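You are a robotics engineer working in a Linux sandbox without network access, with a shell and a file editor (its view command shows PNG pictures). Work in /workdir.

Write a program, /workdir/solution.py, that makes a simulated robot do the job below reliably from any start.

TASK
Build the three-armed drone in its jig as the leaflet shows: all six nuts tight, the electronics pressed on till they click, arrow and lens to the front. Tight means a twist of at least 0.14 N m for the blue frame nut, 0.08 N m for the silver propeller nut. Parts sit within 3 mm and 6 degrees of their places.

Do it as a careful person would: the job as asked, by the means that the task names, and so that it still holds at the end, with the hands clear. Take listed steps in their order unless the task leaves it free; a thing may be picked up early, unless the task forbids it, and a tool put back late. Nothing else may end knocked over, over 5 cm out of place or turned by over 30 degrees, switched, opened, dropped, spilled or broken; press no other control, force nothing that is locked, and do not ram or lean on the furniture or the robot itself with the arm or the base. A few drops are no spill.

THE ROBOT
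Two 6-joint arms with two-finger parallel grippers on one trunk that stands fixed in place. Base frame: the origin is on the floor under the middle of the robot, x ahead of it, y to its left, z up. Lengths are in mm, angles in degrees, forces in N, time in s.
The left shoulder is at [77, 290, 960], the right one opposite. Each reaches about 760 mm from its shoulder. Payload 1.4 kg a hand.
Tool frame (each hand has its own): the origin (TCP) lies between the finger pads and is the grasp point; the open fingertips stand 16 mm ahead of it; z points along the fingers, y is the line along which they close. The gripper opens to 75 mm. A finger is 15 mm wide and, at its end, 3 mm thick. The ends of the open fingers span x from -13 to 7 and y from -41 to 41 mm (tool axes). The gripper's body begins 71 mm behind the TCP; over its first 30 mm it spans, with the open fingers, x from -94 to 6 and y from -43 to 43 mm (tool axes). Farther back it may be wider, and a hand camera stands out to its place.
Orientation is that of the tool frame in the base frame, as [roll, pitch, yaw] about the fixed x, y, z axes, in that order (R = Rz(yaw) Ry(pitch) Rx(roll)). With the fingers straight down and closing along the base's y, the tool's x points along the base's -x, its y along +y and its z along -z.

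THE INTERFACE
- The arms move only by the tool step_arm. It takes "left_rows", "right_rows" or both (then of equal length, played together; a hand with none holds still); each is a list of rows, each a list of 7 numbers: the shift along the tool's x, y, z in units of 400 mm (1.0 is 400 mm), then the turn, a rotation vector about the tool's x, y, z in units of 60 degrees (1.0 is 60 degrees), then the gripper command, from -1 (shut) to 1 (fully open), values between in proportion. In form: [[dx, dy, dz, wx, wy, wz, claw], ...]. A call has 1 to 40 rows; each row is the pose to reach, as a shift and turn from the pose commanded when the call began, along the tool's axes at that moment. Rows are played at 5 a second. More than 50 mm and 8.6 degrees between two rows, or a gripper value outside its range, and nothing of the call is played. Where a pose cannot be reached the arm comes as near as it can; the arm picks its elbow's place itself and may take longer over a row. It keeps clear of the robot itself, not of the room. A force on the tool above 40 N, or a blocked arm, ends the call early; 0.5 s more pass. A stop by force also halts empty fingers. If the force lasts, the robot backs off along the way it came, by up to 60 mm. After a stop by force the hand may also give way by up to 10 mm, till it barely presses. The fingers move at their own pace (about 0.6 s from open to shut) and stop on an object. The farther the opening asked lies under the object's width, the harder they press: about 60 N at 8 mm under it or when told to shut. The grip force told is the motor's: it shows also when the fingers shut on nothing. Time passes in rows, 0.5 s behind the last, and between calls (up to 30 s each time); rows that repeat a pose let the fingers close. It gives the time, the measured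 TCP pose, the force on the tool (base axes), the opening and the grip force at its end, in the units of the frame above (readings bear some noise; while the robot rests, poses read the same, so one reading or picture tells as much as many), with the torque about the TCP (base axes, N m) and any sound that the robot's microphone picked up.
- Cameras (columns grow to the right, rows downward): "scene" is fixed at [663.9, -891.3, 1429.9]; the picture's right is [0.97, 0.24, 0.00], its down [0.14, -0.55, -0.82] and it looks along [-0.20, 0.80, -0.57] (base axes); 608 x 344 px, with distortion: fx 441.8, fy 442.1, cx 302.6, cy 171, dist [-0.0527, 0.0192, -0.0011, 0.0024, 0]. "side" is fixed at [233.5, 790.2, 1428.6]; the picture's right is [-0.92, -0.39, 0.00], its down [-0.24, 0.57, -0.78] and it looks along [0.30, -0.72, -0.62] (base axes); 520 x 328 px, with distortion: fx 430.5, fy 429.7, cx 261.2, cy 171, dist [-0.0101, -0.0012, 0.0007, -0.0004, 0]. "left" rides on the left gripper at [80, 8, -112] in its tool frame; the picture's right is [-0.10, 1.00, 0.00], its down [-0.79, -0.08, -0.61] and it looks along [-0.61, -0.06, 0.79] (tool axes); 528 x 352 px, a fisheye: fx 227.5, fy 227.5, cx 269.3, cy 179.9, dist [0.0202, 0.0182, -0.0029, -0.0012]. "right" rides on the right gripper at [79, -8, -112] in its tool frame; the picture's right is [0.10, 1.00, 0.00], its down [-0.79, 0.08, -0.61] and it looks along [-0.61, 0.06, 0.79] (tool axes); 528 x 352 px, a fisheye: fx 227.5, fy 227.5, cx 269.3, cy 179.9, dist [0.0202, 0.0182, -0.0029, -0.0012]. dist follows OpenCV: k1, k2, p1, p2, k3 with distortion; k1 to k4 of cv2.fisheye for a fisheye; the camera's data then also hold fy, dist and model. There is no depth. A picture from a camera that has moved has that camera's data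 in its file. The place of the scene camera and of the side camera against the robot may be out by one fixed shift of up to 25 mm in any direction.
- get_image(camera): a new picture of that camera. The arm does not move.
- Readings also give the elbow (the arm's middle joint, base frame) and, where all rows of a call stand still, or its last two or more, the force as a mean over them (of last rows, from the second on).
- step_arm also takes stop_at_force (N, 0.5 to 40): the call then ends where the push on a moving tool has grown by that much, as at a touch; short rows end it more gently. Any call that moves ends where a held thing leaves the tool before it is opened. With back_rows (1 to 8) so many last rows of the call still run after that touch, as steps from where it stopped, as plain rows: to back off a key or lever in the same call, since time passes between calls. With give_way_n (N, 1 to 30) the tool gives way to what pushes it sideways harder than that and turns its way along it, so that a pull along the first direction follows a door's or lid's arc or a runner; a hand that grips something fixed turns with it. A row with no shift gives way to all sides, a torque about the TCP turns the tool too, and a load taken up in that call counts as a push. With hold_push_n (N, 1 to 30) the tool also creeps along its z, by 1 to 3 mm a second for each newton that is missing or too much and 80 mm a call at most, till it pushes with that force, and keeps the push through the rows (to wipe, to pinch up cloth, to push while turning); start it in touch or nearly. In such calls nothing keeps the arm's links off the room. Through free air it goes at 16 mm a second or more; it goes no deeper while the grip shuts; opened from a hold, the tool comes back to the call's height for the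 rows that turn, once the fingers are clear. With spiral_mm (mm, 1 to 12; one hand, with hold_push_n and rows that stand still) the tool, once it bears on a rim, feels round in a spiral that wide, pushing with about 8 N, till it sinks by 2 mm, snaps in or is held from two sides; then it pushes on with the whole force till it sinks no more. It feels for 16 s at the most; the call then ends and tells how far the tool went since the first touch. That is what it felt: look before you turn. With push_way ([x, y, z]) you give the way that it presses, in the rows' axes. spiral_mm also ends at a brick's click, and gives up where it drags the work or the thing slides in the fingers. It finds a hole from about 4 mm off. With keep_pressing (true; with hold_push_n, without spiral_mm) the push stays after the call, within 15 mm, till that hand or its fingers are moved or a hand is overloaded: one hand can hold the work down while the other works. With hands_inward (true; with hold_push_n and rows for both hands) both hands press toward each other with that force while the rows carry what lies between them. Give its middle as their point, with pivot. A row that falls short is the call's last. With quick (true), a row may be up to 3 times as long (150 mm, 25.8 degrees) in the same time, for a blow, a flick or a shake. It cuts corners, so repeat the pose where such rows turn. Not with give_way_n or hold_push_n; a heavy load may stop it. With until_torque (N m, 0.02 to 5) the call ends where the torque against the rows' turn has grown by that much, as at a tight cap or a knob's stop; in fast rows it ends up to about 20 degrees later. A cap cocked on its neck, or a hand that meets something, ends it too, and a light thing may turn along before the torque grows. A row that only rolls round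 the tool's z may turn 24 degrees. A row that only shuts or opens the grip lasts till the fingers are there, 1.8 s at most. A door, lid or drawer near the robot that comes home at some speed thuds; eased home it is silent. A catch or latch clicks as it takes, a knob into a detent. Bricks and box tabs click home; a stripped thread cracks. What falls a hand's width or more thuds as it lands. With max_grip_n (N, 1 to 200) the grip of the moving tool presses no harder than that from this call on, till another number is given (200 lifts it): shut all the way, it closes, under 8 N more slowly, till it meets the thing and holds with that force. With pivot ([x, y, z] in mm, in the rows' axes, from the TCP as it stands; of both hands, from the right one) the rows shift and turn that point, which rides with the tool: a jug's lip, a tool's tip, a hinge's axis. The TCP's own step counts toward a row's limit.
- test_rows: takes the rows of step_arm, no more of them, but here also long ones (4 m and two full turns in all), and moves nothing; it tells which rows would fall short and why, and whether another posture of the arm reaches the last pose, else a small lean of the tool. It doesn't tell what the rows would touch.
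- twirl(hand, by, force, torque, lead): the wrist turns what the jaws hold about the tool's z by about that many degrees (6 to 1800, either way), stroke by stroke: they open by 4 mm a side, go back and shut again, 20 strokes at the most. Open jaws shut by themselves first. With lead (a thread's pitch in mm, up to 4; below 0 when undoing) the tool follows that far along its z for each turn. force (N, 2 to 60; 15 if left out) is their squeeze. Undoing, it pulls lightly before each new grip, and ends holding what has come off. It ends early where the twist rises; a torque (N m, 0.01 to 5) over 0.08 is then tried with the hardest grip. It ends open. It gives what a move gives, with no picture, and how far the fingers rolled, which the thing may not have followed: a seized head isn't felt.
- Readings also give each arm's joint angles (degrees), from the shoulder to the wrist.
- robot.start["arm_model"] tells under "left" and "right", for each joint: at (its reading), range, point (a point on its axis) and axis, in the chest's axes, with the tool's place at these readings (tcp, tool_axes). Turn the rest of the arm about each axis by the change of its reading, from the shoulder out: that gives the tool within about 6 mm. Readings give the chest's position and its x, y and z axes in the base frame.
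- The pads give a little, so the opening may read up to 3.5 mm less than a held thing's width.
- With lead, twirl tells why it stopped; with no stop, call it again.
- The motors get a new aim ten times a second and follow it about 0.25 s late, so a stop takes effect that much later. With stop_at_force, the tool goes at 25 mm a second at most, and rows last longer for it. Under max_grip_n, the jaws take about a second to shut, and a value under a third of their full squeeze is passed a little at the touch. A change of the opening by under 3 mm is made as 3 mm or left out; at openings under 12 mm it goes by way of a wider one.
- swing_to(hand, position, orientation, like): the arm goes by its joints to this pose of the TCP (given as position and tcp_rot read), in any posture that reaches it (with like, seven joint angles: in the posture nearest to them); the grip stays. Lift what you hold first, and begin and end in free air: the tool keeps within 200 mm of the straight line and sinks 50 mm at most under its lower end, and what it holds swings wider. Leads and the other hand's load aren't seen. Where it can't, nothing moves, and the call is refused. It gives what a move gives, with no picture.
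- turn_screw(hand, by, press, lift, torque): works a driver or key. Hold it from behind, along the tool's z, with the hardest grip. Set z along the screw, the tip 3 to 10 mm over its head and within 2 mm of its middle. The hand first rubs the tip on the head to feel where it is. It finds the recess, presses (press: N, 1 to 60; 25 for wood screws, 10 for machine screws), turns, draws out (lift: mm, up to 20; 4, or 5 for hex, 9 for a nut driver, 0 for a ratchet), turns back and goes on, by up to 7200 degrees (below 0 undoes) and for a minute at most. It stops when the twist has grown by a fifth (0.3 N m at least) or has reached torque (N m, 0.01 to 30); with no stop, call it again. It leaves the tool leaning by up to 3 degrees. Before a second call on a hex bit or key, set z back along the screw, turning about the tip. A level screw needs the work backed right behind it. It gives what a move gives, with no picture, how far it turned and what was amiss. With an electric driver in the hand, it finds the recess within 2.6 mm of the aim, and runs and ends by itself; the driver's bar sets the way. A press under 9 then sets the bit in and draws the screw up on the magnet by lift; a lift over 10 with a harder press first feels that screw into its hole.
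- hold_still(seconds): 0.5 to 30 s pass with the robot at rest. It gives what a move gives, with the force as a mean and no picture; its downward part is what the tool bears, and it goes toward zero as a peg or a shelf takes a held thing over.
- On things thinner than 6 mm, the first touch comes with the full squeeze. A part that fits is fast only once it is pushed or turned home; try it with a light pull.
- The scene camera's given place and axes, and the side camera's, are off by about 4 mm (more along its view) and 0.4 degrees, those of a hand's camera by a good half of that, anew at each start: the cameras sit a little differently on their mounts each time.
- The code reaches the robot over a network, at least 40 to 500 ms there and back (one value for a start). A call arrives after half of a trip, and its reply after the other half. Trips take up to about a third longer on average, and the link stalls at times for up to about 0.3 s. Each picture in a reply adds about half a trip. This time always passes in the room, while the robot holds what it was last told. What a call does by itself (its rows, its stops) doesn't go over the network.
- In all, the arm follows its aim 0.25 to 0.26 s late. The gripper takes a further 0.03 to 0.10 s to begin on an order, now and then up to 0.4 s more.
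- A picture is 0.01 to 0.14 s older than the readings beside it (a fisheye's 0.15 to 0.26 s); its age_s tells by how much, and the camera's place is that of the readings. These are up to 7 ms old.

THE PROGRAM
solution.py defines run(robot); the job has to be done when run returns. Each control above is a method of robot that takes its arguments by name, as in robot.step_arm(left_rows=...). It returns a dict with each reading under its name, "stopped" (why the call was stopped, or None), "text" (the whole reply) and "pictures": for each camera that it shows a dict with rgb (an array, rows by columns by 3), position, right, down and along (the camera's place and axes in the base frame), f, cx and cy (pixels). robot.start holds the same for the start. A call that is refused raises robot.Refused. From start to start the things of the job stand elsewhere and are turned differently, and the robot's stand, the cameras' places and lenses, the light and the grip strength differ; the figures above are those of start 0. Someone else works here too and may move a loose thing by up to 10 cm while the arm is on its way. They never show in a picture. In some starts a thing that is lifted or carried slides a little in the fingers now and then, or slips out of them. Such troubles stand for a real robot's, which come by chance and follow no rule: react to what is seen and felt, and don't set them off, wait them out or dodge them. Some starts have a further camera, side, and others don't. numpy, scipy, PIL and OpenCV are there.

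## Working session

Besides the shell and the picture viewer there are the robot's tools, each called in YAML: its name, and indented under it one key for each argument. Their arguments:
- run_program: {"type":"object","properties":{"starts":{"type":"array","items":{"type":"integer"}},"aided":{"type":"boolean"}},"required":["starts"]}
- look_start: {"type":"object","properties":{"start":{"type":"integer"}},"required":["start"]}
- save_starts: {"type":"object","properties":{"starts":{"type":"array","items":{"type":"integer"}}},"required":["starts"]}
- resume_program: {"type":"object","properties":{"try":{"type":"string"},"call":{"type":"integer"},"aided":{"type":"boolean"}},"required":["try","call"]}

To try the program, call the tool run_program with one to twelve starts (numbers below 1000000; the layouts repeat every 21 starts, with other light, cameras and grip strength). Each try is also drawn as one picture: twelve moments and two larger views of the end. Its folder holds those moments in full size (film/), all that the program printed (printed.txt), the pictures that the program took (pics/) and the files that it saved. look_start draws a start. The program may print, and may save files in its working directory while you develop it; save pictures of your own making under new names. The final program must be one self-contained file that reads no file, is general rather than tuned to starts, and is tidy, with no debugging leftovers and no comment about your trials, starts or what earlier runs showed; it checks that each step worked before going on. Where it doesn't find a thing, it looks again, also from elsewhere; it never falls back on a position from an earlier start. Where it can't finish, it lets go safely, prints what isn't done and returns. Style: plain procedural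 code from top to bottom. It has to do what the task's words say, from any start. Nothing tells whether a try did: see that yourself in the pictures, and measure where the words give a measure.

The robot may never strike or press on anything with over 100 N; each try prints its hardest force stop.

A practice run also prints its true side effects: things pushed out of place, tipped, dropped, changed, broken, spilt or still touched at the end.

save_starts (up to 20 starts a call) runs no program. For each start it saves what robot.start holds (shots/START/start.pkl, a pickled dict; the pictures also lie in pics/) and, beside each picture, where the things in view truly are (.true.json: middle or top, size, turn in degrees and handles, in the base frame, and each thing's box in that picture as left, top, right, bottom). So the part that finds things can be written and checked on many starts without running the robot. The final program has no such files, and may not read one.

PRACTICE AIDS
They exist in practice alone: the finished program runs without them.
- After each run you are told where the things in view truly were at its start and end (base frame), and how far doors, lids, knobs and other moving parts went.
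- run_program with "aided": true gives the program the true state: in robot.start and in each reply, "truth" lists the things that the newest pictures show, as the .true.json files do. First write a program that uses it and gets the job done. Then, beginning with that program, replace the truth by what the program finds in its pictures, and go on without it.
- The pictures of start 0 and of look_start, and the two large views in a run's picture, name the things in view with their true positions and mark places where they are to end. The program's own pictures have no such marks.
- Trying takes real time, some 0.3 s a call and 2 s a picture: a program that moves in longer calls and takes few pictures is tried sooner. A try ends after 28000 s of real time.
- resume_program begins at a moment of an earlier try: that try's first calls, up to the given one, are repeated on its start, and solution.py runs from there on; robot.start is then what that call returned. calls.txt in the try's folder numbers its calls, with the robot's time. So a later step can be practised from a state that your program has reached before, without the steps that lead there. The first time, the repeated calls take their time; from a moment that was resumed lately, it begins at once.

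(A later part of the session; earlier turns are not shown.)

```bash
cd /workdir; cat src/g_finding.py src/e_kinematics.py dev/ld.py dev/lg.py dev/pv.py; ls runs/051_start21 | head -30
```

```text
# ---------------------------------------------------------------- finding things by their colours

# Ranges of hue, saturation and value.
COLOURS = {"wood": (32, 47, 0.17, 0.5, 115, 999), "blue": (208, 229, 0.38, 1, 75, 999), "navy": (231, 255, 0.3, 1, 35, 999),
           "purple": (256, 290, 0.3, 1, 60, 999), "red": (-12, 12, 0.42, 1, 60, 999), "orange": (13, 29, 0.6, 1, 130, 999),
           "yellow": (43, 58, 0.52, 1, 85, 999), "green": (100, 165, 0.3, 1, 40, 999), "white": (-20, 340, 0, 0.15, 178, 999),
           "dark": (-20, 340, 0, 0.4, 0, 90), "metal": (-20, 340, 0, 0.27, 75, 205)}
CELL = 2.0


def has_colour(rgb, name):
    hue, saturation, value = np.moveaxis(cv2.cvtColor(np.float32(rgb), cv2.COLOR_RGB2HSV), -1, 0)
    a, b, c, d, e, f = COLOURS[name]
    return ((hue - a) % 360 <= b - a) & (c <= saturation) & (saturation <= d) & (e <= value) & (value <= f)


def colour_mask(view, name):
    """The pixels of a colour; metal is told from the mat by being a little warmer than its surroundings."""
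    if name not in view:
        rgb = cv2.GaussianBlur(view["rgb"], (0, 0), 1.0 if name == "metal" else 0.6)
        view[name] = has_colour(rgb, name)
        if name == "metal":
            warmth = tint_image(view, True)[..., 2]
            view[name] &= warmth > np.clip(cv2.medianBlur(np.uint8(warmth + 50), 45), 35, 60) - 34.0
            view[name] &= cv2.dilate(warmth, np.ones((3, 3))) < 75
    return np.float32(view[name])


def level_grid(half):
    return np.pad(np.moveaxis(np.mgrid[-half[0]:half[0] + 0.1:CELL, -half[1]:half[1] + 0.1:CELL], 0, -1), ((0, 0), (0, 0), (0, 1)))


def top_view(form, rest):
    """A resting shape as seen from above: for its main colours their name, height and cells, and all of its cells."""
    floor = level_grid([CELL * (np.linalg.norm(carry(rest, form["a"])[:, :2], axis=1).max() // CELL + 5)] * 2)
    far, body, part = (m.reshape(floor.shape[:2]) for m in cast([(form, rest)], 1e5 * UP, unit(floor.reshape(-1, 3) - 1e5 * UP))[:3])
    layers = [(name, has_colour(form["colour"][part], name) & (body >= 0)) for name in COLOURS]
    layers = [(name, own) for name, own in layers if own.sum() > (0.9 if name == "metal" else 0.1) * (body >= 0).sum()]
    return [(name, np.median(1e5 - far[own]), np.float32(own)) for name, own in layers], np.float32(body >= 0)


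def colour_map(views, name, area, half):
    """How much the views show a colour at each cell of a level area around a pose."""
    cells, total, weights = carry(area, level_grid(half)), 0, 1e-4
    for view in views:
        to = view["at"][:3, 3] - cells[::3, ::3]
        sharp = (to[..., 2] / np.linalg.norm(to, axis=-1) ** 3 * view["f"][0] ** 2) ** 1.5
        both = cv2.warpAffine(np.float32(np.dstack([project(view, cells[::3, ::3]), sharp])), 3 * np.eye(2, 3), cells.shape[1::-1],
                              borderMode=cv2.BORDER_REPLICATE)
        weight = both[..., 2] * cv2.remap(view["free"], both[..., :2], None, cv2.INTER_LINEAR)
        total, weights = total + weight * sample(colour_mask(view, name), both[..., :2]), weights + weight
    return np.float32(total / weights)


def mask_out(view, known):
    """Takes the pixels that known things cover out of the view's free ones."""
    if "free" not in view:
        pixels = pixel_grid(view, 2)
        view.update(rays=unproject(view, pixels), free=np.float32(in_picture(view, pixel_grid(view, 1), 1)))
    high, wide = view["free"].shape
    clear = np.float32(cast(known, view["at"][:3, 3], view["rays"])[1] < 0).reshape((high + 1) // 2, -1)
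    view["free"] *= cv2.resize(cv2.erode(clear, np.ones((3, 3))), (wide, high), interpolation=cv2.INTER_NEAREST)


def search(views, form, rest, area, half, yaws, count):
    """The poses in an area at which a shape's colours match the views best, with their scores."""
    layers, whole = top_view(form, rest)
    maps = [colour_map(views, name, raised(area, height), half) for name, height, own in layers]
    ring = cv2.dilate(whole, np.ones((9, 9))) - cv2.dilate(whole, np.ones((3, 3)))
    best = turn = -np.ones_like(maps[0])
    for yaw in yaws:
        spin = cv2.getRotationMatrix2D((len(whole) // 2,) * 2, float(yaw), 1)
        patterns = [cv2.warpAffine(own / own.sum() - 0.8 * ring / ring.sum() - 0.3 * (whole - own) / whole.sum(), spin, own.shape)
                    for name, height, own in layers]
        scores = [cv2.filter2D(seen, -1, pattern, borderType=cv2.BORDER_CONSTANT) for seen, pattern in zip(maps, patterns)]
        score = (np.mean(scores, 0) + np.min(scores, 0)) / 2
        best, turn = np.maximum(score, best), np.where(score > best, yaw, turn)
    peaks = np.argwhere((best == cv2.dilate(best, np.ones((9, 9)))) & (best > 0.1) & (reach_to(carry(area, level_grid(half))) < 775))
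    peaks = sorted(map(tuple, peaks), key=lambda cell: -best[cell])[:count]
    return [(best[cell], area @ pose([*(np.array(cell) * CELL - half), 0], [0, 0, turn[cell]]) @ rest) for cell in peaks]


def fit_part(job, part, at, views, slack, span=0):
    """The share of a standing part's edges that the views show near a pose, and the pose at which they do."""
    form = SHAPES[part["kind"]]
    others = bodies(job, part, near=at[:3, 3]) + carried(job, views[-1]) + [(SHAPES["table"], job["jig"])]
    start = slide(views[-1], form, at, span, others) if span else at
    return fit(views, form, start, slack, others, (5, 3, 2, 1.5) if span else (3, 2, 1.5), carry(at, form["middle"].mean(0)), at)[::-1]


def refit(job, part, views, slack, span=0):
    """Corrects a standing part's pose from views. Tells what share of its edges is where it should be."""
    share, at = fit_part(job, part, part["at"], views, slack, span)
    if share > 0.3:
        part["at"] = at
    return share


def best_views(views, form, at):
    """The three views that show a shape best, the best one last."""
    points = carry(at, form["middle"])

    def worth(view):
        to = view["at"][:3, 3] - points
        return np.mean(sample(view["free"], project(view, points)) * to[:, 2] / np.linalg.norm(to, axis=1) ** 3)
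    ranked = sorted(views, key=worth)[-3:]
    return [view for view in ranked if worth(view) >= 0.3 * worth(ranked[-1])]


def in_view(job, part, view):
    """Whether other things leave most of a part's edges to be seen."""
    seen, whole = (len(outline(view, SHAPES[part["kind"]], part["at"], others)["edge"]) for others in (bodies(job, part), ()))
    return seen > 0.5 * whole


def strike_gone(job, view):
    """Forgets the loose parts whose places a view shows well, but without them. Tells whether there were any."""
    count = len(job["parts"])
    for part in job["parts"]:
        form, at = SHAPES[part["kind"]], part["at"]
        if part["state"] == "loose" and np.linalg.norm(gap(at, view["at"])[:3]) < 330 and in_picture(view, project(view, at[:3, 3]), 40):
            seen, whole = outline(view, form, at, bodies(job, part)), outline(dict(view, near=[]), form, at)
            if len(seen["edge"]) > 0.7 * len(whole["edge"]) and fit_part(job, part, at, [view], [4, 4, 1.5, 1, 1, 5], 7)[0] < 0.22:
                say("GONE", part["kind"], at[:3, 3])  #DBG
                forget(job, part, at[:3, 3])
    return len(job["parts"]) < count


def missing(job, kind):
    return KIT[kind] - sum(upright(part["kind"]) == kind for part in job["parts"])


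def middle_of(kind, at):
    return carry(at, (SHAPES[kind]["a"].min(0) + SHAPES[kind]["a"].max(0)) / 2)


def confirm(job, kind, at, views):
    """The part near a pose, or turned on the spot, that fits the best views best, with the share of its edges found."""
    views, best = best_views(views, SHAPES[kind], at), dict(share=0)
    slack = {"plate": [4, 4, 6, 4, 4, 8], "propeller": [4, 4, 1.5, 2, 2, 8]}.get(kind, [4, 4, 0.7, 1, 1, 8])
    for yaw in range(0, 360 // SYMMETRY.get(kind, 1), 180 if upright(kind) in LONG else 30):
        for height in (0, 6) if kind == "plate" else (0,):
            trials = [dict(kind=kind, state="loose", at=about(middle_of(kind, at), height * UP, yaw * UP) @ at) for view in views]
            share = np.mean([refit(job, part, [view], slack, 7) for part, view in zip(trials, views)])
            best = dict(trials[-1], share=share) if share > best["share"] else best
    return best


def candidates(job, kind, views, area, half):
    """The parts of a kind that the views seem to show, each with the score of its colours."""
    yaws = range(0, 360 // SYMMETRY.get(kind, 1), 8 if upright(kind) in LONG else 15)
    found = search(views, SHAPES[kind], np.eye(4), area, half, yaws, missing(job, upright(kind)) + (7 if kind == "propeller nut" else 2))
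    found = [(score, confirm(job, kind, at, views)) for score, at in found if score > max(0.5 * found[0][0], 0.3 * (kind not in KIT))]
    return [(score, part) for score, part in found if part["share"] > 0.3]


def doubtful(part):
    return part["kind"] not in KIT or part["share"] < 0.7 - 0.1 * SHAPES[part["kind"]]["faint"]


def misled(job, part):
    """How often a hand has come to such a part at this place and not found it."""
    return sum(p["kind"] == part["kind"] and np.linalg.norm(gap(p["at"], part["at"])[:3]) < 10 for p in job["in_vain"])


def find_parts(job, views, area, half):
    """Looks in the views for the parts whose place is not known; for tipped ones where upright ones fit badly."""
    for view in views:
        view.pop("free", None)
        mask_out(view, view["near"] + bodies(job) + carried(job, view))
    for kind in KIT:
        found = candidates(job, kind, views, area, half) if missing(job, kind) else []
        if sum(part["share"] > 0.78 and not misled(job, part) for score, part in found) < missing(job, kind):
            tipped = [entry for name in SHAPES if name.startswith(kind + ",") for entry in candidates(job, name, views, area, half)]
            likeliest = sorted(tipped, key=lambda entry: -entry[0])[:KIT[kind]]
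            found += tipped + [(score, confirm(job, kind, part["at"], views)) for score, part in likeliest]
        merits = [score + 3 * part["share"] + 0.25 * (part["kind"] == kind) - 0.5 * misled(job, part) for score, part in found]
        for score, part in (found[k] for k in np.argsort(merits)[::-1]):
            if part["share"] > 0.3: say("     no", part["kind"], score, part["share"], part["at"][:3, 3], heading(part["at"]), lean(part["at"]))  #DBG
            alike = [middle_of(p["kind"], p["at"]) for p in job["parts"] if upright(p["kind"]) == kind]
            least = 0.725 - score / 2 + (0.175 if part["kind"] == kind else 0.3) * SHAPES[kind]["faint"]
            if missing(job, kind) and part["share"] > max(least, 0.3 if part["kind"] == kind else 0.45) \
                    and all(np.linalg.norm(middle - middle_of(part["kind"], part["at"])) > 14 for middle in alike):
                say("  found", part["kind"], score, part["share"], part["at"][:3, 3], heading(part["at"]), lean(part["at"]))  #DBG
                job["parts"].append(part)
                for view in views:
                    mask_out(view, [(SHAPES[part["kind"]], part["at"])])

# ---------------------------------------------------------------- the arms' geometry

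HANDS = ("left", "right")
SHOULDER = {"left": np.array([60.0, 300, 960]), "right": np.array([60.0, -300, 960])}
UPPER, FORE, BEND, WRIST, HAND, STEP = 264.0, 252.24, 13.76, 74.0, 166.6, 44.0
BOARD = np.array([176.0, 436, 862])  # front, side and top of the board that bears the shoulders
CORNERS = np.array([[7, 0, -35], [45, 0, -125], [20, 0, -10], [40, 0, -40], [60, 0, -70]] + [[x, side * y, z] for side in (1, -1) for x, y, z in (
    (10, 50, -70), (-100, 50, -50), (-108, 50, -100), (95, 26, -105), (85, 26, -135))])  # of a hand, its camera and its view
LEARNT = {hand: np.zeros(12) for hand in HANDS}  # the arms' errors, as far as they are known


def tool_at(place, yaw=0.0, pitch=0.0):
    """The tool pose with level closing line whose fingers point down, and by pitch toward the heading yaw."""
    return pose(place, [0, 0, yaw]) @ pose(turn=[0, 180 - pitch, 0])


def joints_for(hand, at):
    """Joint angles for tool poses (... x 4 x 4), and how many mm of stretch the arm has left."""
    x, z = at[..., :3, 0], at[..., :3, 2]
    w = at[..., :3, 3] - STEP * x - HAND * z - SHOULDER[hand]
    swing = np.arctan2(w[..., 1], w[..., 0])
    out = np.stack([np.cos(swing), np.sin(swing), 0 * swing], -1)
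    across = np.cross(UP, out)
    dip = np.arctan2(np.sum(z * out, -1), z[..., 2]) % (2 * np.pi)
    r, h = np.hypot(w[..., 0], w[..., 1]) - 20 - WRIST * np.sin(dip), w[..., 2] - WRIST * np.cos(dip)
    elbow = np.arccos(np.clip((r * r + h * h - UPPER ** 2 - FORE ** 2) / (2 * UPPER * FORE), -1, 1))
    lift = np.arctan2(r, h) - np.arctan2(FORE * np.sin(elbow), UPPER + FORE * np.cos(elbow))
    x0 = np.cos(dip)[..., None] * out - np.sin(dip)[..., None] * UP
    roll = np.arctan2(np.sum(x * np.cross(z, x0), -1), np.sum(x * x0, -1))
    q = np.stack([swing, lift, elbow, dip - lift - elbow, np.arcsin(np.clip(np.sum(z * across, -1), -1, 1)), roll], -1)
    return np.degrees(q) + [0, 0, BEND, -BEND, 90, 0], UPPER + FORE - np.hypot(r, h)


def tool_for(hand, q):
    swing, lift, elbow, wrist, sway, roll = np.radians(q)
    out, across = np.array([np.cos(swing), np.sin(swing), 0]), np.array([-np.sin(swing), np.cos(swing), 0])
    upper, fore, last = (np.sin(a) * out + np.cos(a) * UP for a in (lift, lift + elbow - np.radians(BEND), lift + elbow + wrist))
    z, x0 = np.sin(sway) * last - np.cos(sway) * across, np.cross(across, last)
    x = np.cos(roll) * x0 + np.sin(roll) * np.cross(z, x0)
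    at = np.eye(4)
    at[:3, :3] = np.c_[x, np.cross(z, x), z]
    at[:3, 3] = SHOULDER[hand] + 20 * out + UPPER * upper + FORE * fore + WRIST * last + HAND * z + STEP * x
    return at


def ease(hand, at):
    """How much room (about mm or degrees) tool poses leave to the arm's limits, truly and as read; below 0 there is none."""
    q, stretch = joints_for(hand, np.array([at, pose(-LEARNT[hand][9:]) @ at]))
    q[1] -= LEARNT[hand][:6]
    board = (np.abs(at[..., None, :3, 3] + CORNERS @ at[..., :3, :3].swapaxes(-1, -2)) - BOARD).max(-1).min(-1)
    return np.minimum(board, np.min([stretch, 88 - abs(q[..., 3]), 85 - abs(q[..., 4] - 90), 118 - abs(q[..., 5]), 165 - q[..., 2],
                                     100 - abs(q[..., 0]), q[..., 1] + 40], (0, 1)))


def toward_shoulder(hand, at):
    return unit((SHOULDER[hand] - at[:3, 3]) * [1, 1, 0])


def reach_to(points):
    """The level distance of points from the nearer shoulder."""
    return np.min([np.linalg.norm(points[..., :2] - SHOULDER[hand][:2], axis=-1) for hand in HANDS], 0)


def bearing(hand, point):
    return np.degrees(np.arctan2(point[1] - SHOULDER[hand][1], point[0] - SHOULDER[hand][0]))


def nearer_hand(point):
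    return HANDS[bool(point[1] < 0)]


def other(hand):
    return HANDS[hand == "left"]

import glob,sys,pickle,json
sys.path.insert(0,'/workdir/dev')
for _f in sorted(glob.glob('/workdir/src/*.py')):
    exec(compile(open(_f).read(),_f,'exec'))
def sheet(ims,cols,path,scale=1):
    ims=[np.clip(i,0,255).astype(np.uint8) for i in ims]
    ims=[cv2.resize(i,None,fx=scale,fy=scale,interpolation=cv2.INTER_CUBIC) if scale!=1 else i for i in ims]
    H=max(i.shape[0] for i in ims);W=max(i.shape[1] for i in ims)
    rows=(len(ims)+cols-1)//cols
    out=np.zeros((rows*H,cols*W,3),np.uint8)
    for k,i in enumerate(ims):
        out[k//cols*H:k//cols*H+i.shape[0],k%cols*W:k%cols*W+i.shape[1]]=i
        cv2.putText(out,str(k),(k%cols*W+3,k//cols*H+14),0,0.5,(255,255,0),1)
    cv2.imwrite(path,out[:,:,::-1])
def overlay(view,bodies,centre=None,size=(200,150),z=3,others=(),gain=1.0):
    c=view['c'] if centre is None else project(view,np.array(centre,float))
    o=c-np.array(size)/2
    M=np.array([[z,0,-o[0]*z],[0,z,-o[1]*z]],float)
    im=np.clip(cv2.warpAffine(view['rgb']*gain,M,(int(size[0]*z),int(size[1]*z)),flags=cv2.INTER_CUBIC),0,255).astype(np.uint8).copy()
    for k,(f,a) in enumerate(bodies):
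        e=outline(view,f,a,list(others)+[b for j,b in enumerate(bodies) if j!=k],spacing=max(1.0,4/z),most=3000)
        for p in e['pixels']:
            q=(p-o)*z
            if 0<=q[0]<im.shape[1]-1 and 0<=q[1]<im.shape[0]-1: im[int(round(q[1])),int(round(q[0]))]=(0,255,0)
    return im
def orthov(view,at,w,h,res):
    u,v=np.meshgrid(np.arange(-w/2,w/2,res),np.arange(h/2,-h/2,-res))
    X=carry(at,np.stack([u,v,0*u],-1))
    return cv2.remap(view['rgb'],np.float32(project(view,X)),None,cv2.INTER_CUBIC)
np.set_printoptions(suppress=True,precision=2,linewidth=200)
def say(*a): print(*[round(float(x),2) if isinstance(x,(float,np.floating)) else x for x in a],flush=True)
def load_pic(path):
    p=json.load(open(path[:-4]+'.json')); p['rgb']=cv2.imread(path)[:,:,::-1].copy(); return p
_NM={}
def load_view(job,path,width,start=0):
    h='left' if 'left' in path else 'right'
    if (start,h) not in _NM:
        st=pickle.load(open(f'/workdir/shots/{start}/start.pkl','rb')); j={k:{} for k in HANDS}; take_readings0(j,st)
        _NM[start,h]=inverse(j[h]['read'])@make_view(st['pictures'][h])['at']
    p=load_pic(path); job[h].update(read=make_view(p)['at']@inverse(_NM[start,h]),width=width)
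    return snap(job,h,p)
_x=open('/workdir/dev/xlib2.py').read(); exec(_x[_x.index('NAMES='):_x.index('def dump')])
exec(_x[_x.index('def index_of'):_x.index('def finish')])
def cal_survey(s):
    import os
    f=f'/tmp/cal{s}.pkl'
    if os.path.exists(f): return pickle.load(open(f,'rb'))
    D=pickle.load(open(f'/workdir/runs/022_start{s}/survey.pkl','rb'))
    class R: start=D['start']
    job=begin(R); true=pickle.load(open('/workdir/dev/SS.pkl','rb'))[s][0]; del job['robot']
    at=pose([6,-5,0])@true@pose(turn=[0,0,3]); job['model'][:3]=at[0,3],at[1,3],heading(at); set_jig(job,at); V=[]
    for k,r in enumerate(D['views']):
        job[r['hand']].update(read=r['read'],width=r['width']); v=snap(job,r['hand'],r['picture']); anchor(job,v,k%10<3); set_jig(job,jig_pose(job['model'])); V.append(v)
    for v in V: place_view(job,v,job['jig']@v['seen'] if v['seen'] is not None else true_pose(job,v['hand'],v['read']))
    pickle.dump((job,V,dict(truth=D['truth'])),open(f,'wb')); return job,V,D
def truth(*a): pass
def pic_at(run,call):
    import re
    run='/workdir/runs/'+run
    calls=[int(re.match(r'\s*(\d+)',l).group(1)) for l in open(run+'/calls.txt') if 'get_image' in l]
    pics=sorted(glob.glob(run+'/pics/*.png'),key=lambda p:int(re.match(r'\d+',p.split('/')[-1]).group()))
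    return pics[len(pics)-len(calls)+calls.index(call)]
def view_at(job,run,call,width):
    path=pic_at(run,call); h='left' if 'left' in path else 'right'; run='/workdir/runs/'+run
    p=load_pic(path); job[h].update(read=make_view(p)['at']@inverse(NOMINAL[h]),width=width)
    return snap(job,h,p)
def take_readings0(j,st): j["clicks"]=0; take_readings(j,dict(st,text=""))
def _nom():
    st=pickle.load(open('/workdir/shots/0/start.pkl','rb')); j={k:{} for k in HANDS}; take_readings0(j,st)
    return {h:inverse(j[h]['read'])@make_view(st['pictures'][h])['at'] for h in HANDS}
NOMINAL=_nom()
def use_start(s):
    st=pickle.load(open(f'/workdir/shots/{s%21}/start.pkl','rb')); j={k:{} for k in HANDS}; take_readings0(j,st)
    NOMINAL.update({h:inverse(j[h]['read'])@make_view(st['pictures'][h])['at'] for h in HANDS})
def calls_of(run):
    import re
    return [int(re.match(r'\s*(\d+)',l).group(1)) for l in open('/workdir/runs/'+run+'/calls.txt') if 'get_image' in l]
def load_job(run,name):
    job=pickle.load(open(f'/workdir/runs/{run}/{name}.pkl','rb')); job['robot']=type('R',(),dict(n=0)); job.setdefault('to_come',[])
    s=int(run.split('start')[1])
    if s<21: use_start(s)
    return upgrade(job) if 'seats' in job else job
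def lastdump(run,pat,call):
    f=[(int(x[:-4].split('_')[-1]),x.split('/')[-1][:-4]) for x in glob.glob(f'/workdir/runs/{run}/{pat}*.pkl')]
    return max(x for x in f if x[0]<=call)[1]
def pair(run,call):
    job=load_job(run,lastdump(run,'held',call)); h=[h for h in HANDS if job[h]['held']][0]
    return job,h,[view_at(job,run,call-1,job[h]['width']),view_at(job,run,call,75)]
def shift_of(run,call):
    """my call count minus calls.txt's (run 039 counted refused calls)"""
    T=[(int(l.split()[0]),float(l.split()[1])) for l in open(f'/workdir/runs/{run}/calls.txt') if l.split()[0].isdigit()]
    best=0
    for l in open(f'/workdir/runs/{run}/log.txt'):
        w=l.split()
        if l.startswith('DUMP held') and int(w[2])<=call:
            n,t=int(w[2]),float(w[4]); best=n-min(T,key=lambda e:abs(e[1]-t-0.5)+0.001*abs(e[0]-n))[0]
    return best
def pair(run,call):
    job=load_job(run,lastdump(run,'held',call)); h=[h for h in HANDS if job[h]['held']][0]; C=calls_of(run)
    call=next(c for c in range(call,call-8,-1) if c in C and c-1 in C and h in pic_at(run,c-1) and other(h) in pic_at(run,c)) if not shift_of(run,call) else min((c for c in C if c-1 in C),key=lambda c:abs(c-call+shift_of(run,call)) if abs(c-call)<12 else 99)
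    return job,h,[view_at(job,run,call-1,job[h]['width']),view_at(job,run,call,75)]
# lg.py RUN START from_call to_call [filter-out regex]: log lines between two calls
import sys,re
run,s,a,b=sys.argv[1],sys.argv[2],int(sys.argv[3]),int(sys.argv[4]); out=sys.argv[5] if len(sys.argv)>5 else 'sight|     no|drone|stroke |stops so far|watch'
n=0
for l in open(f'/workdir/runs/{run}_start{s}/log.txt'):
    w=l.split()
    if l.startswith('DUMP'): n=int(w[2])
    elif l.startswith(('HEARD','  misfit')): n=int(w[1])
    elif l.startswith('SETBACK'): n=int(w[-1])
    if a<=n<=b and not re.search(out,l): print(re.sub(r' +',' ',l.rstrip())[:190])
# usage: pv.py run firstcall lastcall [crop]  -> /tmp/pv.png : the program's pictures between two calls
import sys,glob,re,cv2,numpy as np
run='/workdir/runs/'+sys.argv[1]; a,b=int(sys.argv[2]),int(sys.argv[3]); crop=len(sys.argv)>4
calls=[int(re.match(r'\s*(\d+)',l).group(1)) for l in open(run+'/calls.txt') if 'get_image' in l]
pics=sorted(glob.glob(run+'/pics/*.png'),key=lambda p:int(re.match(r'\d+',p.split('/')[-1]).group()))
pics=pics[len(pics)-len(calls):] if len(pics)>=len(calls) else pics; calls=calls[len(calls)-len(pics):]
ims=[]
for c,p in zip(calls,pics):
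    if a<=c<=b:
        im=cv2.imread(p)
        if crop: im=cv2.resize(im[100:270,170:370],None,fx=2,fy=2,interpolation=cv2.INTER_CUBIC)
        cv2.putText(im,str(c),(3,16),0,0.6,(0,255,255),2); ims.append(im)
if len(ims)>12: ims=[ims[int(i)] for i in np.linspace(0,len(ims)-1,12)]
cols=4 if crop else 3; H=max(i.shape[0] for i in ims);W=max(i.shape[1] for i in ims); cols=min(cols,len(ims))
out=np.zeros(((len(ims)+cols-1)//cols*H,cols*W,3),np.uint8)
for k,i in enumerate(ims): out[k//cols*H:k//cols*H+i.shape[0],k%cols*W:k%cols*W+i.shape[1]]=i
cv2.imwrite('/tmp/pv.png',out); print(len(ims))
calls.txt
film
film.png
held0_90.pkl
held10_648.pkl
held11_684.pkl
held12_729.pkl
held12_840.pkl
held1_115.pkl
held2_173.pkl
held3_203.pkl
held4_240.pkl
held5_308.pkl
held6_375.pkl
held7_512.pkl
held8_546.pkl
held9_587.pkl
log.txt
pics
printed.txt
rest4_254.pkl
rest5_321.pkl
rest6_389.pkl
seat0_64.pkl
seat10_617.pkl
seat11_674.pkl
seat12_717.pkl
seat1_105.pkl
seat2_145.pkl
seat3_191.pkl
```

```bash
cd /workdir; python dev/lg.py 051 21 717 1100 'sight|held|drone \[|depth' | cut -c1-210 | head -120
```

```text
DUMP seat12 717 t 1688.8
PLAN GPS right -1.0 True (0, 15, 52, 7.5) [515.17 5.3 ]
take GPS right (0, 15, 52, 7.5) 0.81 [-1.95 -0.44 0.37 -0.06 0.55 -1.69] [685.59 -39.82 742.43]
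 TRUTH silver propeller nut [201.61 71.42 8. ] [16.0, 16.0, 19.0] 159.68 {'tilt': 0, 'foot_top_z': [742.0, 761.0]}
 miss [-0.7 -0.67 -4.05] 0.7 None 6.32
 miss [ 0.26 -0.59 5.98] 0.64 2.13 5.11
 miss [0.32 0.18 0.58] 0.54 2.13 5.92
 width 24.4 [-0.67 0.1 -0.1 -0.23 -0.29 -0.04]
 watch [608.37 140.72 920.94] [-1.46 -0.4 2.6 0.24 -0.03 0.25]
 misfit 734 [ 2.8 -1.75 -12.81 -0.41 -1.53 0.01] F [0.2 0.2 0.5] lag [-0.95 1.41 3.74] at [ 35.47 -17.7 81.79]
 misfit 737 [ -0.12 0.03 -10.33 -0.16 -0.32 0. ] F [-0.2 0. -0.8] lag [-1.01 0.91 2.89] at [ 38.39 -19.64 79.25]
 misfit 740 [-1.77 -0.71 -7.48 -0.05 0.45 0. ] F [-0.9 0.4 2.2] lag [0.59 2.01 7.97] at [ 40.35 -18.57 76.37]
 misfit 743 [ 0.04 -0.07 -6.61 0.08 0.48 -0. ] F [-1.6 -0.3 2.3] lag [0.37 1.6 7.44] at [ 38.55 -19.18 75.58]
 slid [-0.25 -0.06 -0.18 0. 0.03 -0.01] 0.23
 misfit 746 [ 0.35 0. -6.67 0.39 0.04 -0. ] F [-2.2 -0.7 2.3] lag [-0.32 1.4 7.42] at [ 38.27 -19.31 75.67]
 slid [ 0.14 0.02 0.1 -0. -0.02 0. ] 0.16
 misfit 749 [ 0.08 0.04 -6.49 0.04 0.28 0. ] F [-2.1 -0.4 2.3] lag [0.17 1.41 7.71] at [ 38.53 -19.31 75.53]
 slid [-2.25 -0.88 -8.96 -1.06 30.79 -0.73] 0.2
 misfit 752 [ 6.85 0.98 -13.3 1.04 -29.28 -0.05] F [-1.8 -1. 2.6] lag [-0.03 1.65 7.42] at [ 31.8 -20.25 82.26]
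 misfit 755 [ -0.11 -0.97 -10.8 0.72 -29.16 -0.05] F [ 0.4 -0.6 -0.7] lag [0.5 2.25 4.9 ] at [ 38.66 -18.29 79.81]
 slid [-5.05 -0.89 -5.38 -1.38 23.27 -0.35] 0.49
 misfit 758 [ 2.31 1.25 -21.93 1.34 -45.97 -0.08] F [-0.5 0. 2.2] lag [0.61 2.04 8.76] at [ 36.03 -20.54 90.96]
 misfit 761 [ -2.38 -0.25 -18.48 1.19 -46.26 -0.06] F [-0.4 1.3 -0.1] lag [0.37 2.12 5.08] at [ 40.84 -18.99 87.5 ]
HEARD 762 1788.3 ['right hand out of reach, approached as far as the arm can: row 38 (row 38: joint 4 at its end (1 is at the shoulder); short by 4.0 mm and 1.0 degrees)']
 watch [473.38 150.65 910.65] [ 0.16 0.76 -2.68 -0.33 0.13 0.01]
HEARD 765 1795.9 ['right hand out of reach, approached as far as the arm can: row 2 (row 2: joint 4 at its end (1 is at the shoulder); short by 13.0 mm and 1.0 degrees)']
 misfit 768 [ -9.9 -9.99 -161.22 0.61 -3.98 -0.01] F [ 1.1 -0.3 -1. ] lag [ 0.1 -0.2 0.2] at [ 48.42 -9.3 230.24]
HEARD 769 1800.3 ['right hand out of reach, approached as far as the arm can: row 2 (row 2: joint 4 at its end (1 is at the shoulder); short by 13.0 mm and 1.0 degrees)']
 misfit 772 [ -9.97 -10.82 -150.61 0.76 -4.65 -0.01] F [ 0. 0.4 -0.2] lag [ 0.1 -0.2 -0.3] at [ 48.5 -8.47 219.63]
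HEARD 773 1804.7 ['right hand out of reach, approached as far as the arm can: row 1 (row 1: joint 4 at its end (1 is at the shoulder); short by 8.0 mm and 1.0 degrees)']
 slid [ 7.63 0.37 4.32 -0.7 -32.18 1.15] 0.33
 misfit 776 [ -16.54 -10.8 -142.78 -0.43 26.47 0.04] F [-1.4 0.5 0.4] lag [ 0. -0.1 0.3] at [ 55.06 -8.52 211.8 ]
 slid [ 4. 0.14 3.67 0.09 -2.71 -0.21] 0.47
 misfit 779 [-19.65 -8.83 -93. -3.27 20.22 0.03] F [ 2.8 -0.5 2.4] lag [ 6.69 2.16 28.58] at [ 58.17 -10.51 162.02]
 misfit 782 [ -11.64 -1.16 -100.93 -5.02 21.54 0.03] F [ 4.9 -0.9 4.3] lag [12.06 0.11 36.27] at [ 50.12 -18.13 169.95]
 misfit 785 [ -4.1 0.64 -110.16 -4.66 22.51 0.03] F [ 2.8 -1.2 7.8] lag [11.5 -0.74 45.31] at [ 42.56 -19.89 179.18]
 misfit 788 [ -0.24 -1.27 -111.64 -4.83 22.79 0.03] F [ 2. -1. 7.9] lag [11.37 0.59 46.72] at [ 38.71 -17.96 180.66]
SETBACK the drone does not look as it should 791
ADRIFT right [ 6.1 2.34 29.02 0.6 -1.51 -0.04]
 then [ 5.8 2.64 28.52 0.5 -1.43 -0.03]
 put down [14.56 7.69 48.29 1.13 -3.54 0.15] [-9.4 -4.4 16.8]
 no GPS, tipped by (0, 180, 0) 0.77 0.83 [704.73 -73.39 742.14] 146.25 0.5
 found GPS, tipped by (0, 180, 0) 0.77 0.83 [704.73 -73.39 742.14] 146.25 0.5
 no GPS, tipped by (0, 90, 0) 0.78 0.76 [701.55 -73.98 741.76] -168.19 0.79
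 no GPS 0.82 0.63 [697.07 -74.65 742.55] -98.21 0.17
 no GPS, tipped by (0, 54, 0) 0.82 0.57 [698.03 -74.4 742.59] -95.37 0.22
 no GPS 0.81 0.46 [689.81 -77.47 742.14] 0.5 0.23
 no GPS, tipped by (0, 90, 0) 0.77 0.44 [689.85 -76.23 742.55] -26.03 0.21
 no GPS, tipped by (0, 54, 0) 0.75 0.45 [563.96 -8.84 742.2 ] 90.77 0.09
 no GPS, tipped by (0, 54, 0) 0.64 0.44 [605.95 -8.72 742.22] 87.99 0.03
 no GPS, tipped by (0, 180, 0) 0.75 0.77 [704.28 -73.63 742.08] -151.48 0.29
 found GPS, tipped by (0, 180, 0) 0.75 0.77 [704.28 -73.63 742.08] -151.48 0.29
 no GPS, tipped by (0, 90, 0) 0.67 0.68 [700.24 -78.57 741.96] -153.57 0.07
 no GPS 0.64 0.58 [698.11 -78.47 742.09] 2.22 0.22
 no GPS 0.75 0.54 [698.16 -78.51 741.79] -151.59 0.48
 no GPS, tipped by (0, 54, 0) 0.68 0.5 [697.82 -77.01 742.03] -92.74 0.08
 no GPS, tipped by (0, 90, 0) 0.69 0.4 [778.93 22.14 742.45] 85.95 0.11
 no GPS, tipped by (0, 180, 0) 0.74 0.78 [704.14 -73.75 742.12] -114.89 0.49
 found GPS, tipped by (0, 180, 0) 0.74 0.78 [704.14 -73.75 742.12] -114.89 0.49
 no GPS 0.74 0.55 [698.3 -78.22 741.81] -115.25 0.63
 no GPS, tipped by (0, 54, 0) 0.64 0.3 [619.23 -5.03 742.24] -126.77 0.14
PLAN GPS, tipped by (0, 180, 0) right -16.58 False (0, 165, 54, 2.5) [332.26 -94.24]
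take GPS, tipped by (0, 180, 0) right (0, 165, 54, 2.5) 0.54 [ 0.44 1.49 -0.71 0.35 1.28 -1.53] [704.57 -72.26 741.41]
 TRUTH silver propeller nut [ 90.3 -162.96 8. ] [16.0, 16.0, 19.0] 35.68 {'tilt': 0, 'foot_top_z': [742.0, 761.0]}
 miss [-0.22 0.33 -0.59] 0.59 None 3.2
 miss [-3.58 -0.23 2.78] 0.56 0.43 2.99
 miss [ 2.91 1.38 -1.92] 0.57 0.43 2.69
 miss [-1.57 -0.32 -1.93] 0.63 0.43 3.13
 miss [0.37 0.25 0.72] 0.65 0.43 3.19
 width 24.1 [-0.84 -0.08 -0.08 -0.16 0.18 1. ]
 slid [-1.09 -0.45 -0.69 -0.26 1.47 0.39] 0.56
 put down [ 0.97 0.62 -0.93 0.25 -0.16 -0.03] [0.3 0.4 3.1]
 no GPS 0.67 1.0 [331.02 -87.74 741.71] 1.66 0.13
 found GPS 0.67 1.0 [331.02 -87.74 741.71] 1.66 0.13
PLAN GPS left 3.24 True (0, 255, 28, 7.5) [515.08 5.91]
take GPS left (0, 255, 28, 7.5) 0.82 [ 0.59 0.87 -2.2 -0.25 0.22 0.8 ] [331.62 -86.87 739.51]
 TRUTH nose camera [-82.76 7.01 54. ] [19.0, 26.0, 21.0] -91.32 {'tilt': 0, 'foot_top_z': [786.0, 807.0]}
 miss [-0.09 0.64 -0.46] 0.71 None 5.24
 miss [1.83 6.63 4.92] 0.37 -5.36 5.19
 miss [ 1.41 -0.85 -1.12] 0.45 -5.36 4.93
 width 23.8 [ 0.07 1.55 1.24 -0.15 0. -0.02]
 watch [ 563.25 -155.98 850.67] [-2.5 -0.64 2.26 0.08 0.17 0.11]
 misfit 845 [ -0.72 -2.05 -11.3 0.06 0.29 0. ] F [1.2 0.8 0.4] lag [0.38 0.98 3.05] at [ 38.68 -17.37 79.98]
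 misfit 848 [ -0.49 0.19 -12.08 0.26 -0.13 -0. ] F [ 1.1 -0.1 0. ] lag [0.94 0.52 4.42] at [ 38.4 -19.52 80.79]
 misfit 851 [-3.39 0.67 -5.32 0.38 0.43 0. ] F [-0.1 1.2 4.1] lag [1.66 0.28 7.98] at [ 41.39 -20.07 73.97]
 misfit 854 [-3.48 0.48 -4.23 0.46 0.47 0. ] F [ 2.4 -0.1 2.9] lag [2.79 0.31 8.32] at [ 41.47 -19.82 72.91]
 misfit 857 [-3.47 0.37 -3.98 0.27 -0.19 -0. ] F [-0.6 0. 6. ] lag [ 2.62 -0.33 13.01] at [ 41.51 -19.84 72.65]
 misfit 860 [-1.44 -0.57 -3.74 0.03 -2.11 -0.01] F [-0.8 -0.7 3.7] lag [3.21 0.42 7.72] at [ 39.55 -18.91 72.4 ]
 misfit 863 [-3.19 0.45 -3.16 0.24 -2.56 -0.01] F [0.1 0.2 6.5] lag [ 4.16 -0.32 12.95] at [ 41.41 -19.81 71.82]
 misfit 866 [-1.52 -1.09 -0.83 -0.26 -3.39 -0.01] F [-1.9 1.8 3.9] lag [1.66 0.36 7.08] at [ 39.72 -18.59 69.47]
 misfit 869 [-4.53 0.06 -0.56 0.06 -1.88 -0.01] F [-1. 0.1 4.8] lag [ 3.84 -0.29 12.98] at [ 42.77 -19.69 69.18]
 misfit 872 [-0.62 -0.09 -0.15 -0.23 -2.42 -0.01] F [ 0. -0.4 3.8] lag [ 2.75 -0.19 7.78] at [ 38.93 -19.54 68.82]
 misfit 875 [-0.79 0.27 -0.49 -0.09 -1.98 -0.01] F [0.2 0.1 5. ] lag [ 3.67 -0.52 13.16] at [ 39.08 -19.91 69.12]
 press 5 [ 0.49 1.6 -0.37 0.26 0.12 0.04] [ 3.1 -1.2 6.3]
 press 8 [-0.49 0.7 -1.57 0.34 0.31 -0.01] [0.2 0.2 7. ]
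 press 11 [-1.08 0.5 -2.39 0.25 0.41 -0.16] [ 0.3 0.8 10.8]
 press 14 [-2.37 1.7 -3.57 0.41 0.72 -0.17] [-1.2 0.8 11.2]
 press 17 [-2.67 1.8 -4.07 0.5 0.82 -0.22] [ 0. -0.8 16.8]
 press 20 [-3.76 1.91 -5.64 0.67 0.93 -0.23] [-0.6 -0.3 19.4]
 press 23 [-4.35 3.7 -7.7 1.1 1.44 -0.11] [ 0.5 -0.2 22. ]
 unloaded [ 0.57 1.81 -0.46 0.18 -0.09 0.19] [-2.1 2.1 1.3]
 misfit 885 [-0.76 0.06 -0.54 -0.36 -1.91 -0. ] F [-2.1 2.1 1.3] lag [ 7.12 -1.72 9.63] at [ 39.26 -19.38 69.11]
CHECK GPS 0.25 [-0.31 1.16 0.73 0.08 1.4 0. ]
CHECK GPS 0.25 [-0.31 1.16 0.73 0.08 1.4 0. ]
CHECK GPS 0.25 [-0.31 1.16 0.73 0.08 1.4 0. ]
CHECK GPS 0.25 [-0.31 1.16 0.73 0.08 1.4 0. ]
SETBACK the GPS is not on its seat 896
 no GPS, tipped by (0, 54, 0) 0.93 0.79 [575.88 -95.8 742.21] -55.97 0.21
 found GPS, tipped by (0, 54, 0) 0.93 0.79 [575.88 -95.8 742.21] -55.97 0.21
 no GPS 0.93 0.67 [574.82 -94.42 742.07] -51.59 0.45
 no GPS 0.93 0.59 [574.58 -93.71 742.14] -0.49 0.15
 no GPS, tipped by (0, 180, 0) 0.91 0.59 [ 579.33 -100.24 741.98] 58.38 0.13
 no GPS, tipped by (0, 90, 0) 0.79 0.62 [572.36 -90.91 742.12] -48.19 0.09
 no GPS 0.62 0.44 [587.17 1.74 741.84] -1.74 0.08
 no GPS, tipped by (0, 54, 0) 0.68 0.42 [598.67 -0.64 742.18] 151.75 0.07
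 no GPS, tipped by (0, 90, 0) 0.76 0.36 [592.41 -1.25 742.12] -88.57 0.04
 no GPS, tipped by (0, 54, 0) 0.7 0.72 [576.4 -96.24 742.19] -53.98 0.14
 found GPS, tipped by (0, 54, 0) 0.7 0.72 [576.4 -96.24 742.19] -53.98 0.14
 no GPS 0.7 0.48 [573.19 -96.2 742.08] -54.92 0.1
 no GPS 0.68 0.46 [572.95 -96.22 742.07] -2.05 0.08
```

```bash
cd /workdir; python dev/pv.py 051_start21 728 752 crop; cp /tmp/pv.png /tmp/pv1.png; python dev/pv.py 051_start21 753 800; cp /tmp/pv.png /tmp/pv2.png;  python dev/pv.py 051_start21 838 890 crop; python dev/lg.py 051 21 728 762 '     no|drone \[' | cut -c1-200 | head -70
```

```text
12
12
12
DUMP held12 729 t 1714.2
 watch [608.37 140.72 920.94] [-1.46 -0.4 2.6 0.24 -0.03 0.25]
 sight [0.61 0.73] [1588. 1439.] [-0.15 -0.09 0.6 0.21 -0.07 0.34] [ 0.12 0.97 0.62 -0.04 0.04 0.08]
 depth 0.53 31.0 -1.18
 held [ 0.91 -0.11 -1.04 0.08 1.41 0.03] 0.58
 misfit 734 [ 2.8 -1.75 -12.81 -0.41 -1.53 0.01] F [0.2 0.2 0.5] lag [-0.95 1.41 3.74] at [ 35.47 -17.7 81.79]
 sight [0.59 0.73] [1642. 1440.] [ 0.18 0.09 0.31 0.16 -0.09 0.33] [ 0. 0.73 0.34 -0.08 0.03 0.09]
 depth 0.5 28.0 -0.18
 held [ 0.18 0.17 -0.16 -0.11 0.33 0.18] 0.43
 misfit 737 [ -0.12 0.03 -10.33 -0.16 -0.32 0. ] F [-0.2 0. -0.8] lag [-1.01 0.91 2.89] at [ 38.39 -19.64 79.25]
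 sight [0.58 0.74] [1718. 1427.] [ 0.11 -0.05 0.54 -0.02 -0.14 0.05] [-0.44 0.28 0.09 0.01 -0. 0.12]
 depth 0.51 26.0 0.24
 held [-0.19 -0.01 0.17 0. -0.05 -0. ] 0.0
 misfit 740 [-1.77 -0.71 -7.48 -0.05 0.45 0. ] F [-0.9 0.4 2.2] lag [0.59 2.01 7.97] at [ 40.35 -18.57 76.37]
 sight [0.58 0.75] [1765. 1424.] [-0.3 0.28 0.31 -0.06 -0.16 0.01] [-0.36 0.4 0.16 -0.04 -0.02 0.1 ]
 depth 0.52 27.0 0.05
 held [ 0. 0.02 0.06 0.01 0. -0.01] 0.0
 misfit 743 [ 0.04 -0.07 -6.61 0.08 0.48 -0. ] F [-1.6 -0.3 2.3] lag [0.37 1.6 7.44] at [ 38.55 -19.18 75.58]
 sight [0.6 0.75] [1772. 1419.] [-0.42 0.44 0.3 -0.04 -0.11 0.12] [-0.27 0.26 0.2 -0. -0.03 0.08]
 slid [-0.25 -0.06 -0.18 0. 0.03 -0.01] 0.23
 depth 0.5 26.0 -0.25
 held [ 0.03 -0. -0.31 0.03 0.03 -0.02] 0.23
 misfit 746 [ 0.35 0. -6.67 0.39 0.04 -0. ] F [-2.2 -0.7 2.3] lag [-0.32 1.4 7.42] at [ 38.27 -19.31 75.67]
 sight [0.58 0.75] [1773. 1427.] [-0.24 0.27 0.08 -0.01 -0.11 0.02] [-0.35 0.29 0.21 -0.01 -0.05 0.06]
 slid [ 0.14 0.02 0.1 -0. -0.02 0. ] 0.16
 depth 0.51 28.0 0.17
 held [ 0.08 0.05 0.27 0.02 -0.04 -0.01] 0.16
 misfit 749 [ 0.08 0.04 -6.49 0.04 0.28 0. ] F [-2.1 -0.4 2.3] lag [0.17 1.41 7.71] at [ 38.53 -19.31 75.53]
 sight [0.59 0.73] [1770. 1422.] [-0.16 0.08 0.09 -0.02 -0.06 0.01] [-0.3 0.07 0.02 -0.01 -0.05 0.06]
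 slid [-2.25 -0.88 -8.96 -1.06 30.79 -0.73] 0.2
 depth 0.2 16.0 -0.59
 held [-1.9 -0.93 -9.44 -1.06 30.82 -0.74] 0.2
 misfit 752 [ 6.85 0.98 -13.3 1.04 -29.28 -0.05] F [-1.8 -1. 2.6] lag [-0.03 1.65 7.42] at [ 31.8 -20.25 82.26]
 sight [0.58 0.74] [1700. 1419.] [-0.12 0.18 0.18 -0.02 -0.14 0.06] [-0.31 0.06 -0.04 -0.05 -0.07 0.07]
 depth 0.28 14.0 -0.07
 held [ 0.03 -0.01 -0.07 0. -0.01 0. ] 0.0
 misfit 755 [ -0.11 -0.97 -10.8 0.72 -29.16 -0.05] F [ 0.4 -0.6 -0.7] lag [0.5 2.25 4.9 ] at [ 38.66 -18.29 79.81]
 sight [0.55 0.75] [1661. 1440.] [-0.18 0.29 0.14 -0.01 -0.12 0.13] [-0.28 0.18 -0.02 -0.04 -0.06 0.04]
 slid [-5.05 -0.89 -5.38 -1.38 23.27 -0.35] 0.49
 depth 0.26 22.0 0.37
 held [-5.38 -0.9 -5.14 -1.39 23.27 -0.32] 0.49
 misfit 758 [ 2.31 1.25 -21.93 1.34 -45.97 -0.08] F [-0.5 0. 2.2] lag [0.61 2.04 8.76] at [ 36.03 -20.54 90.96]
 sight [0.58 0.75] [1672. 1420.] [-0.08 -0.16 0.19 -0.02 -0.16 0.01] [-0.3 0.08 0. -0.04 -0.07 0.04]
 depth 0.27 35.0 3.38
 held [-2.07 0.2 2.69 0.01 0.06 0.03] 0.0
 misfit 761 [ -2.38 -0.25 -18.48 1.19 -46.26 -0.06] F [-0.4 1.3 -0.1] lag [0.37 2.12 5.08] at [ 40.84 -18.99 87.5 ]
HEARD 762 1788.3 ['right hand out of reach, approached as far as the arm can: row 38 (row 38: joint 4 at its end (1 is at the shoulder); short by 4.0 mm and 1.0 degrees)']
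 watch [473.38 150.65 910.65] [ 0.16 0.76 -2.68 -0.33 0.13 0.01]
```

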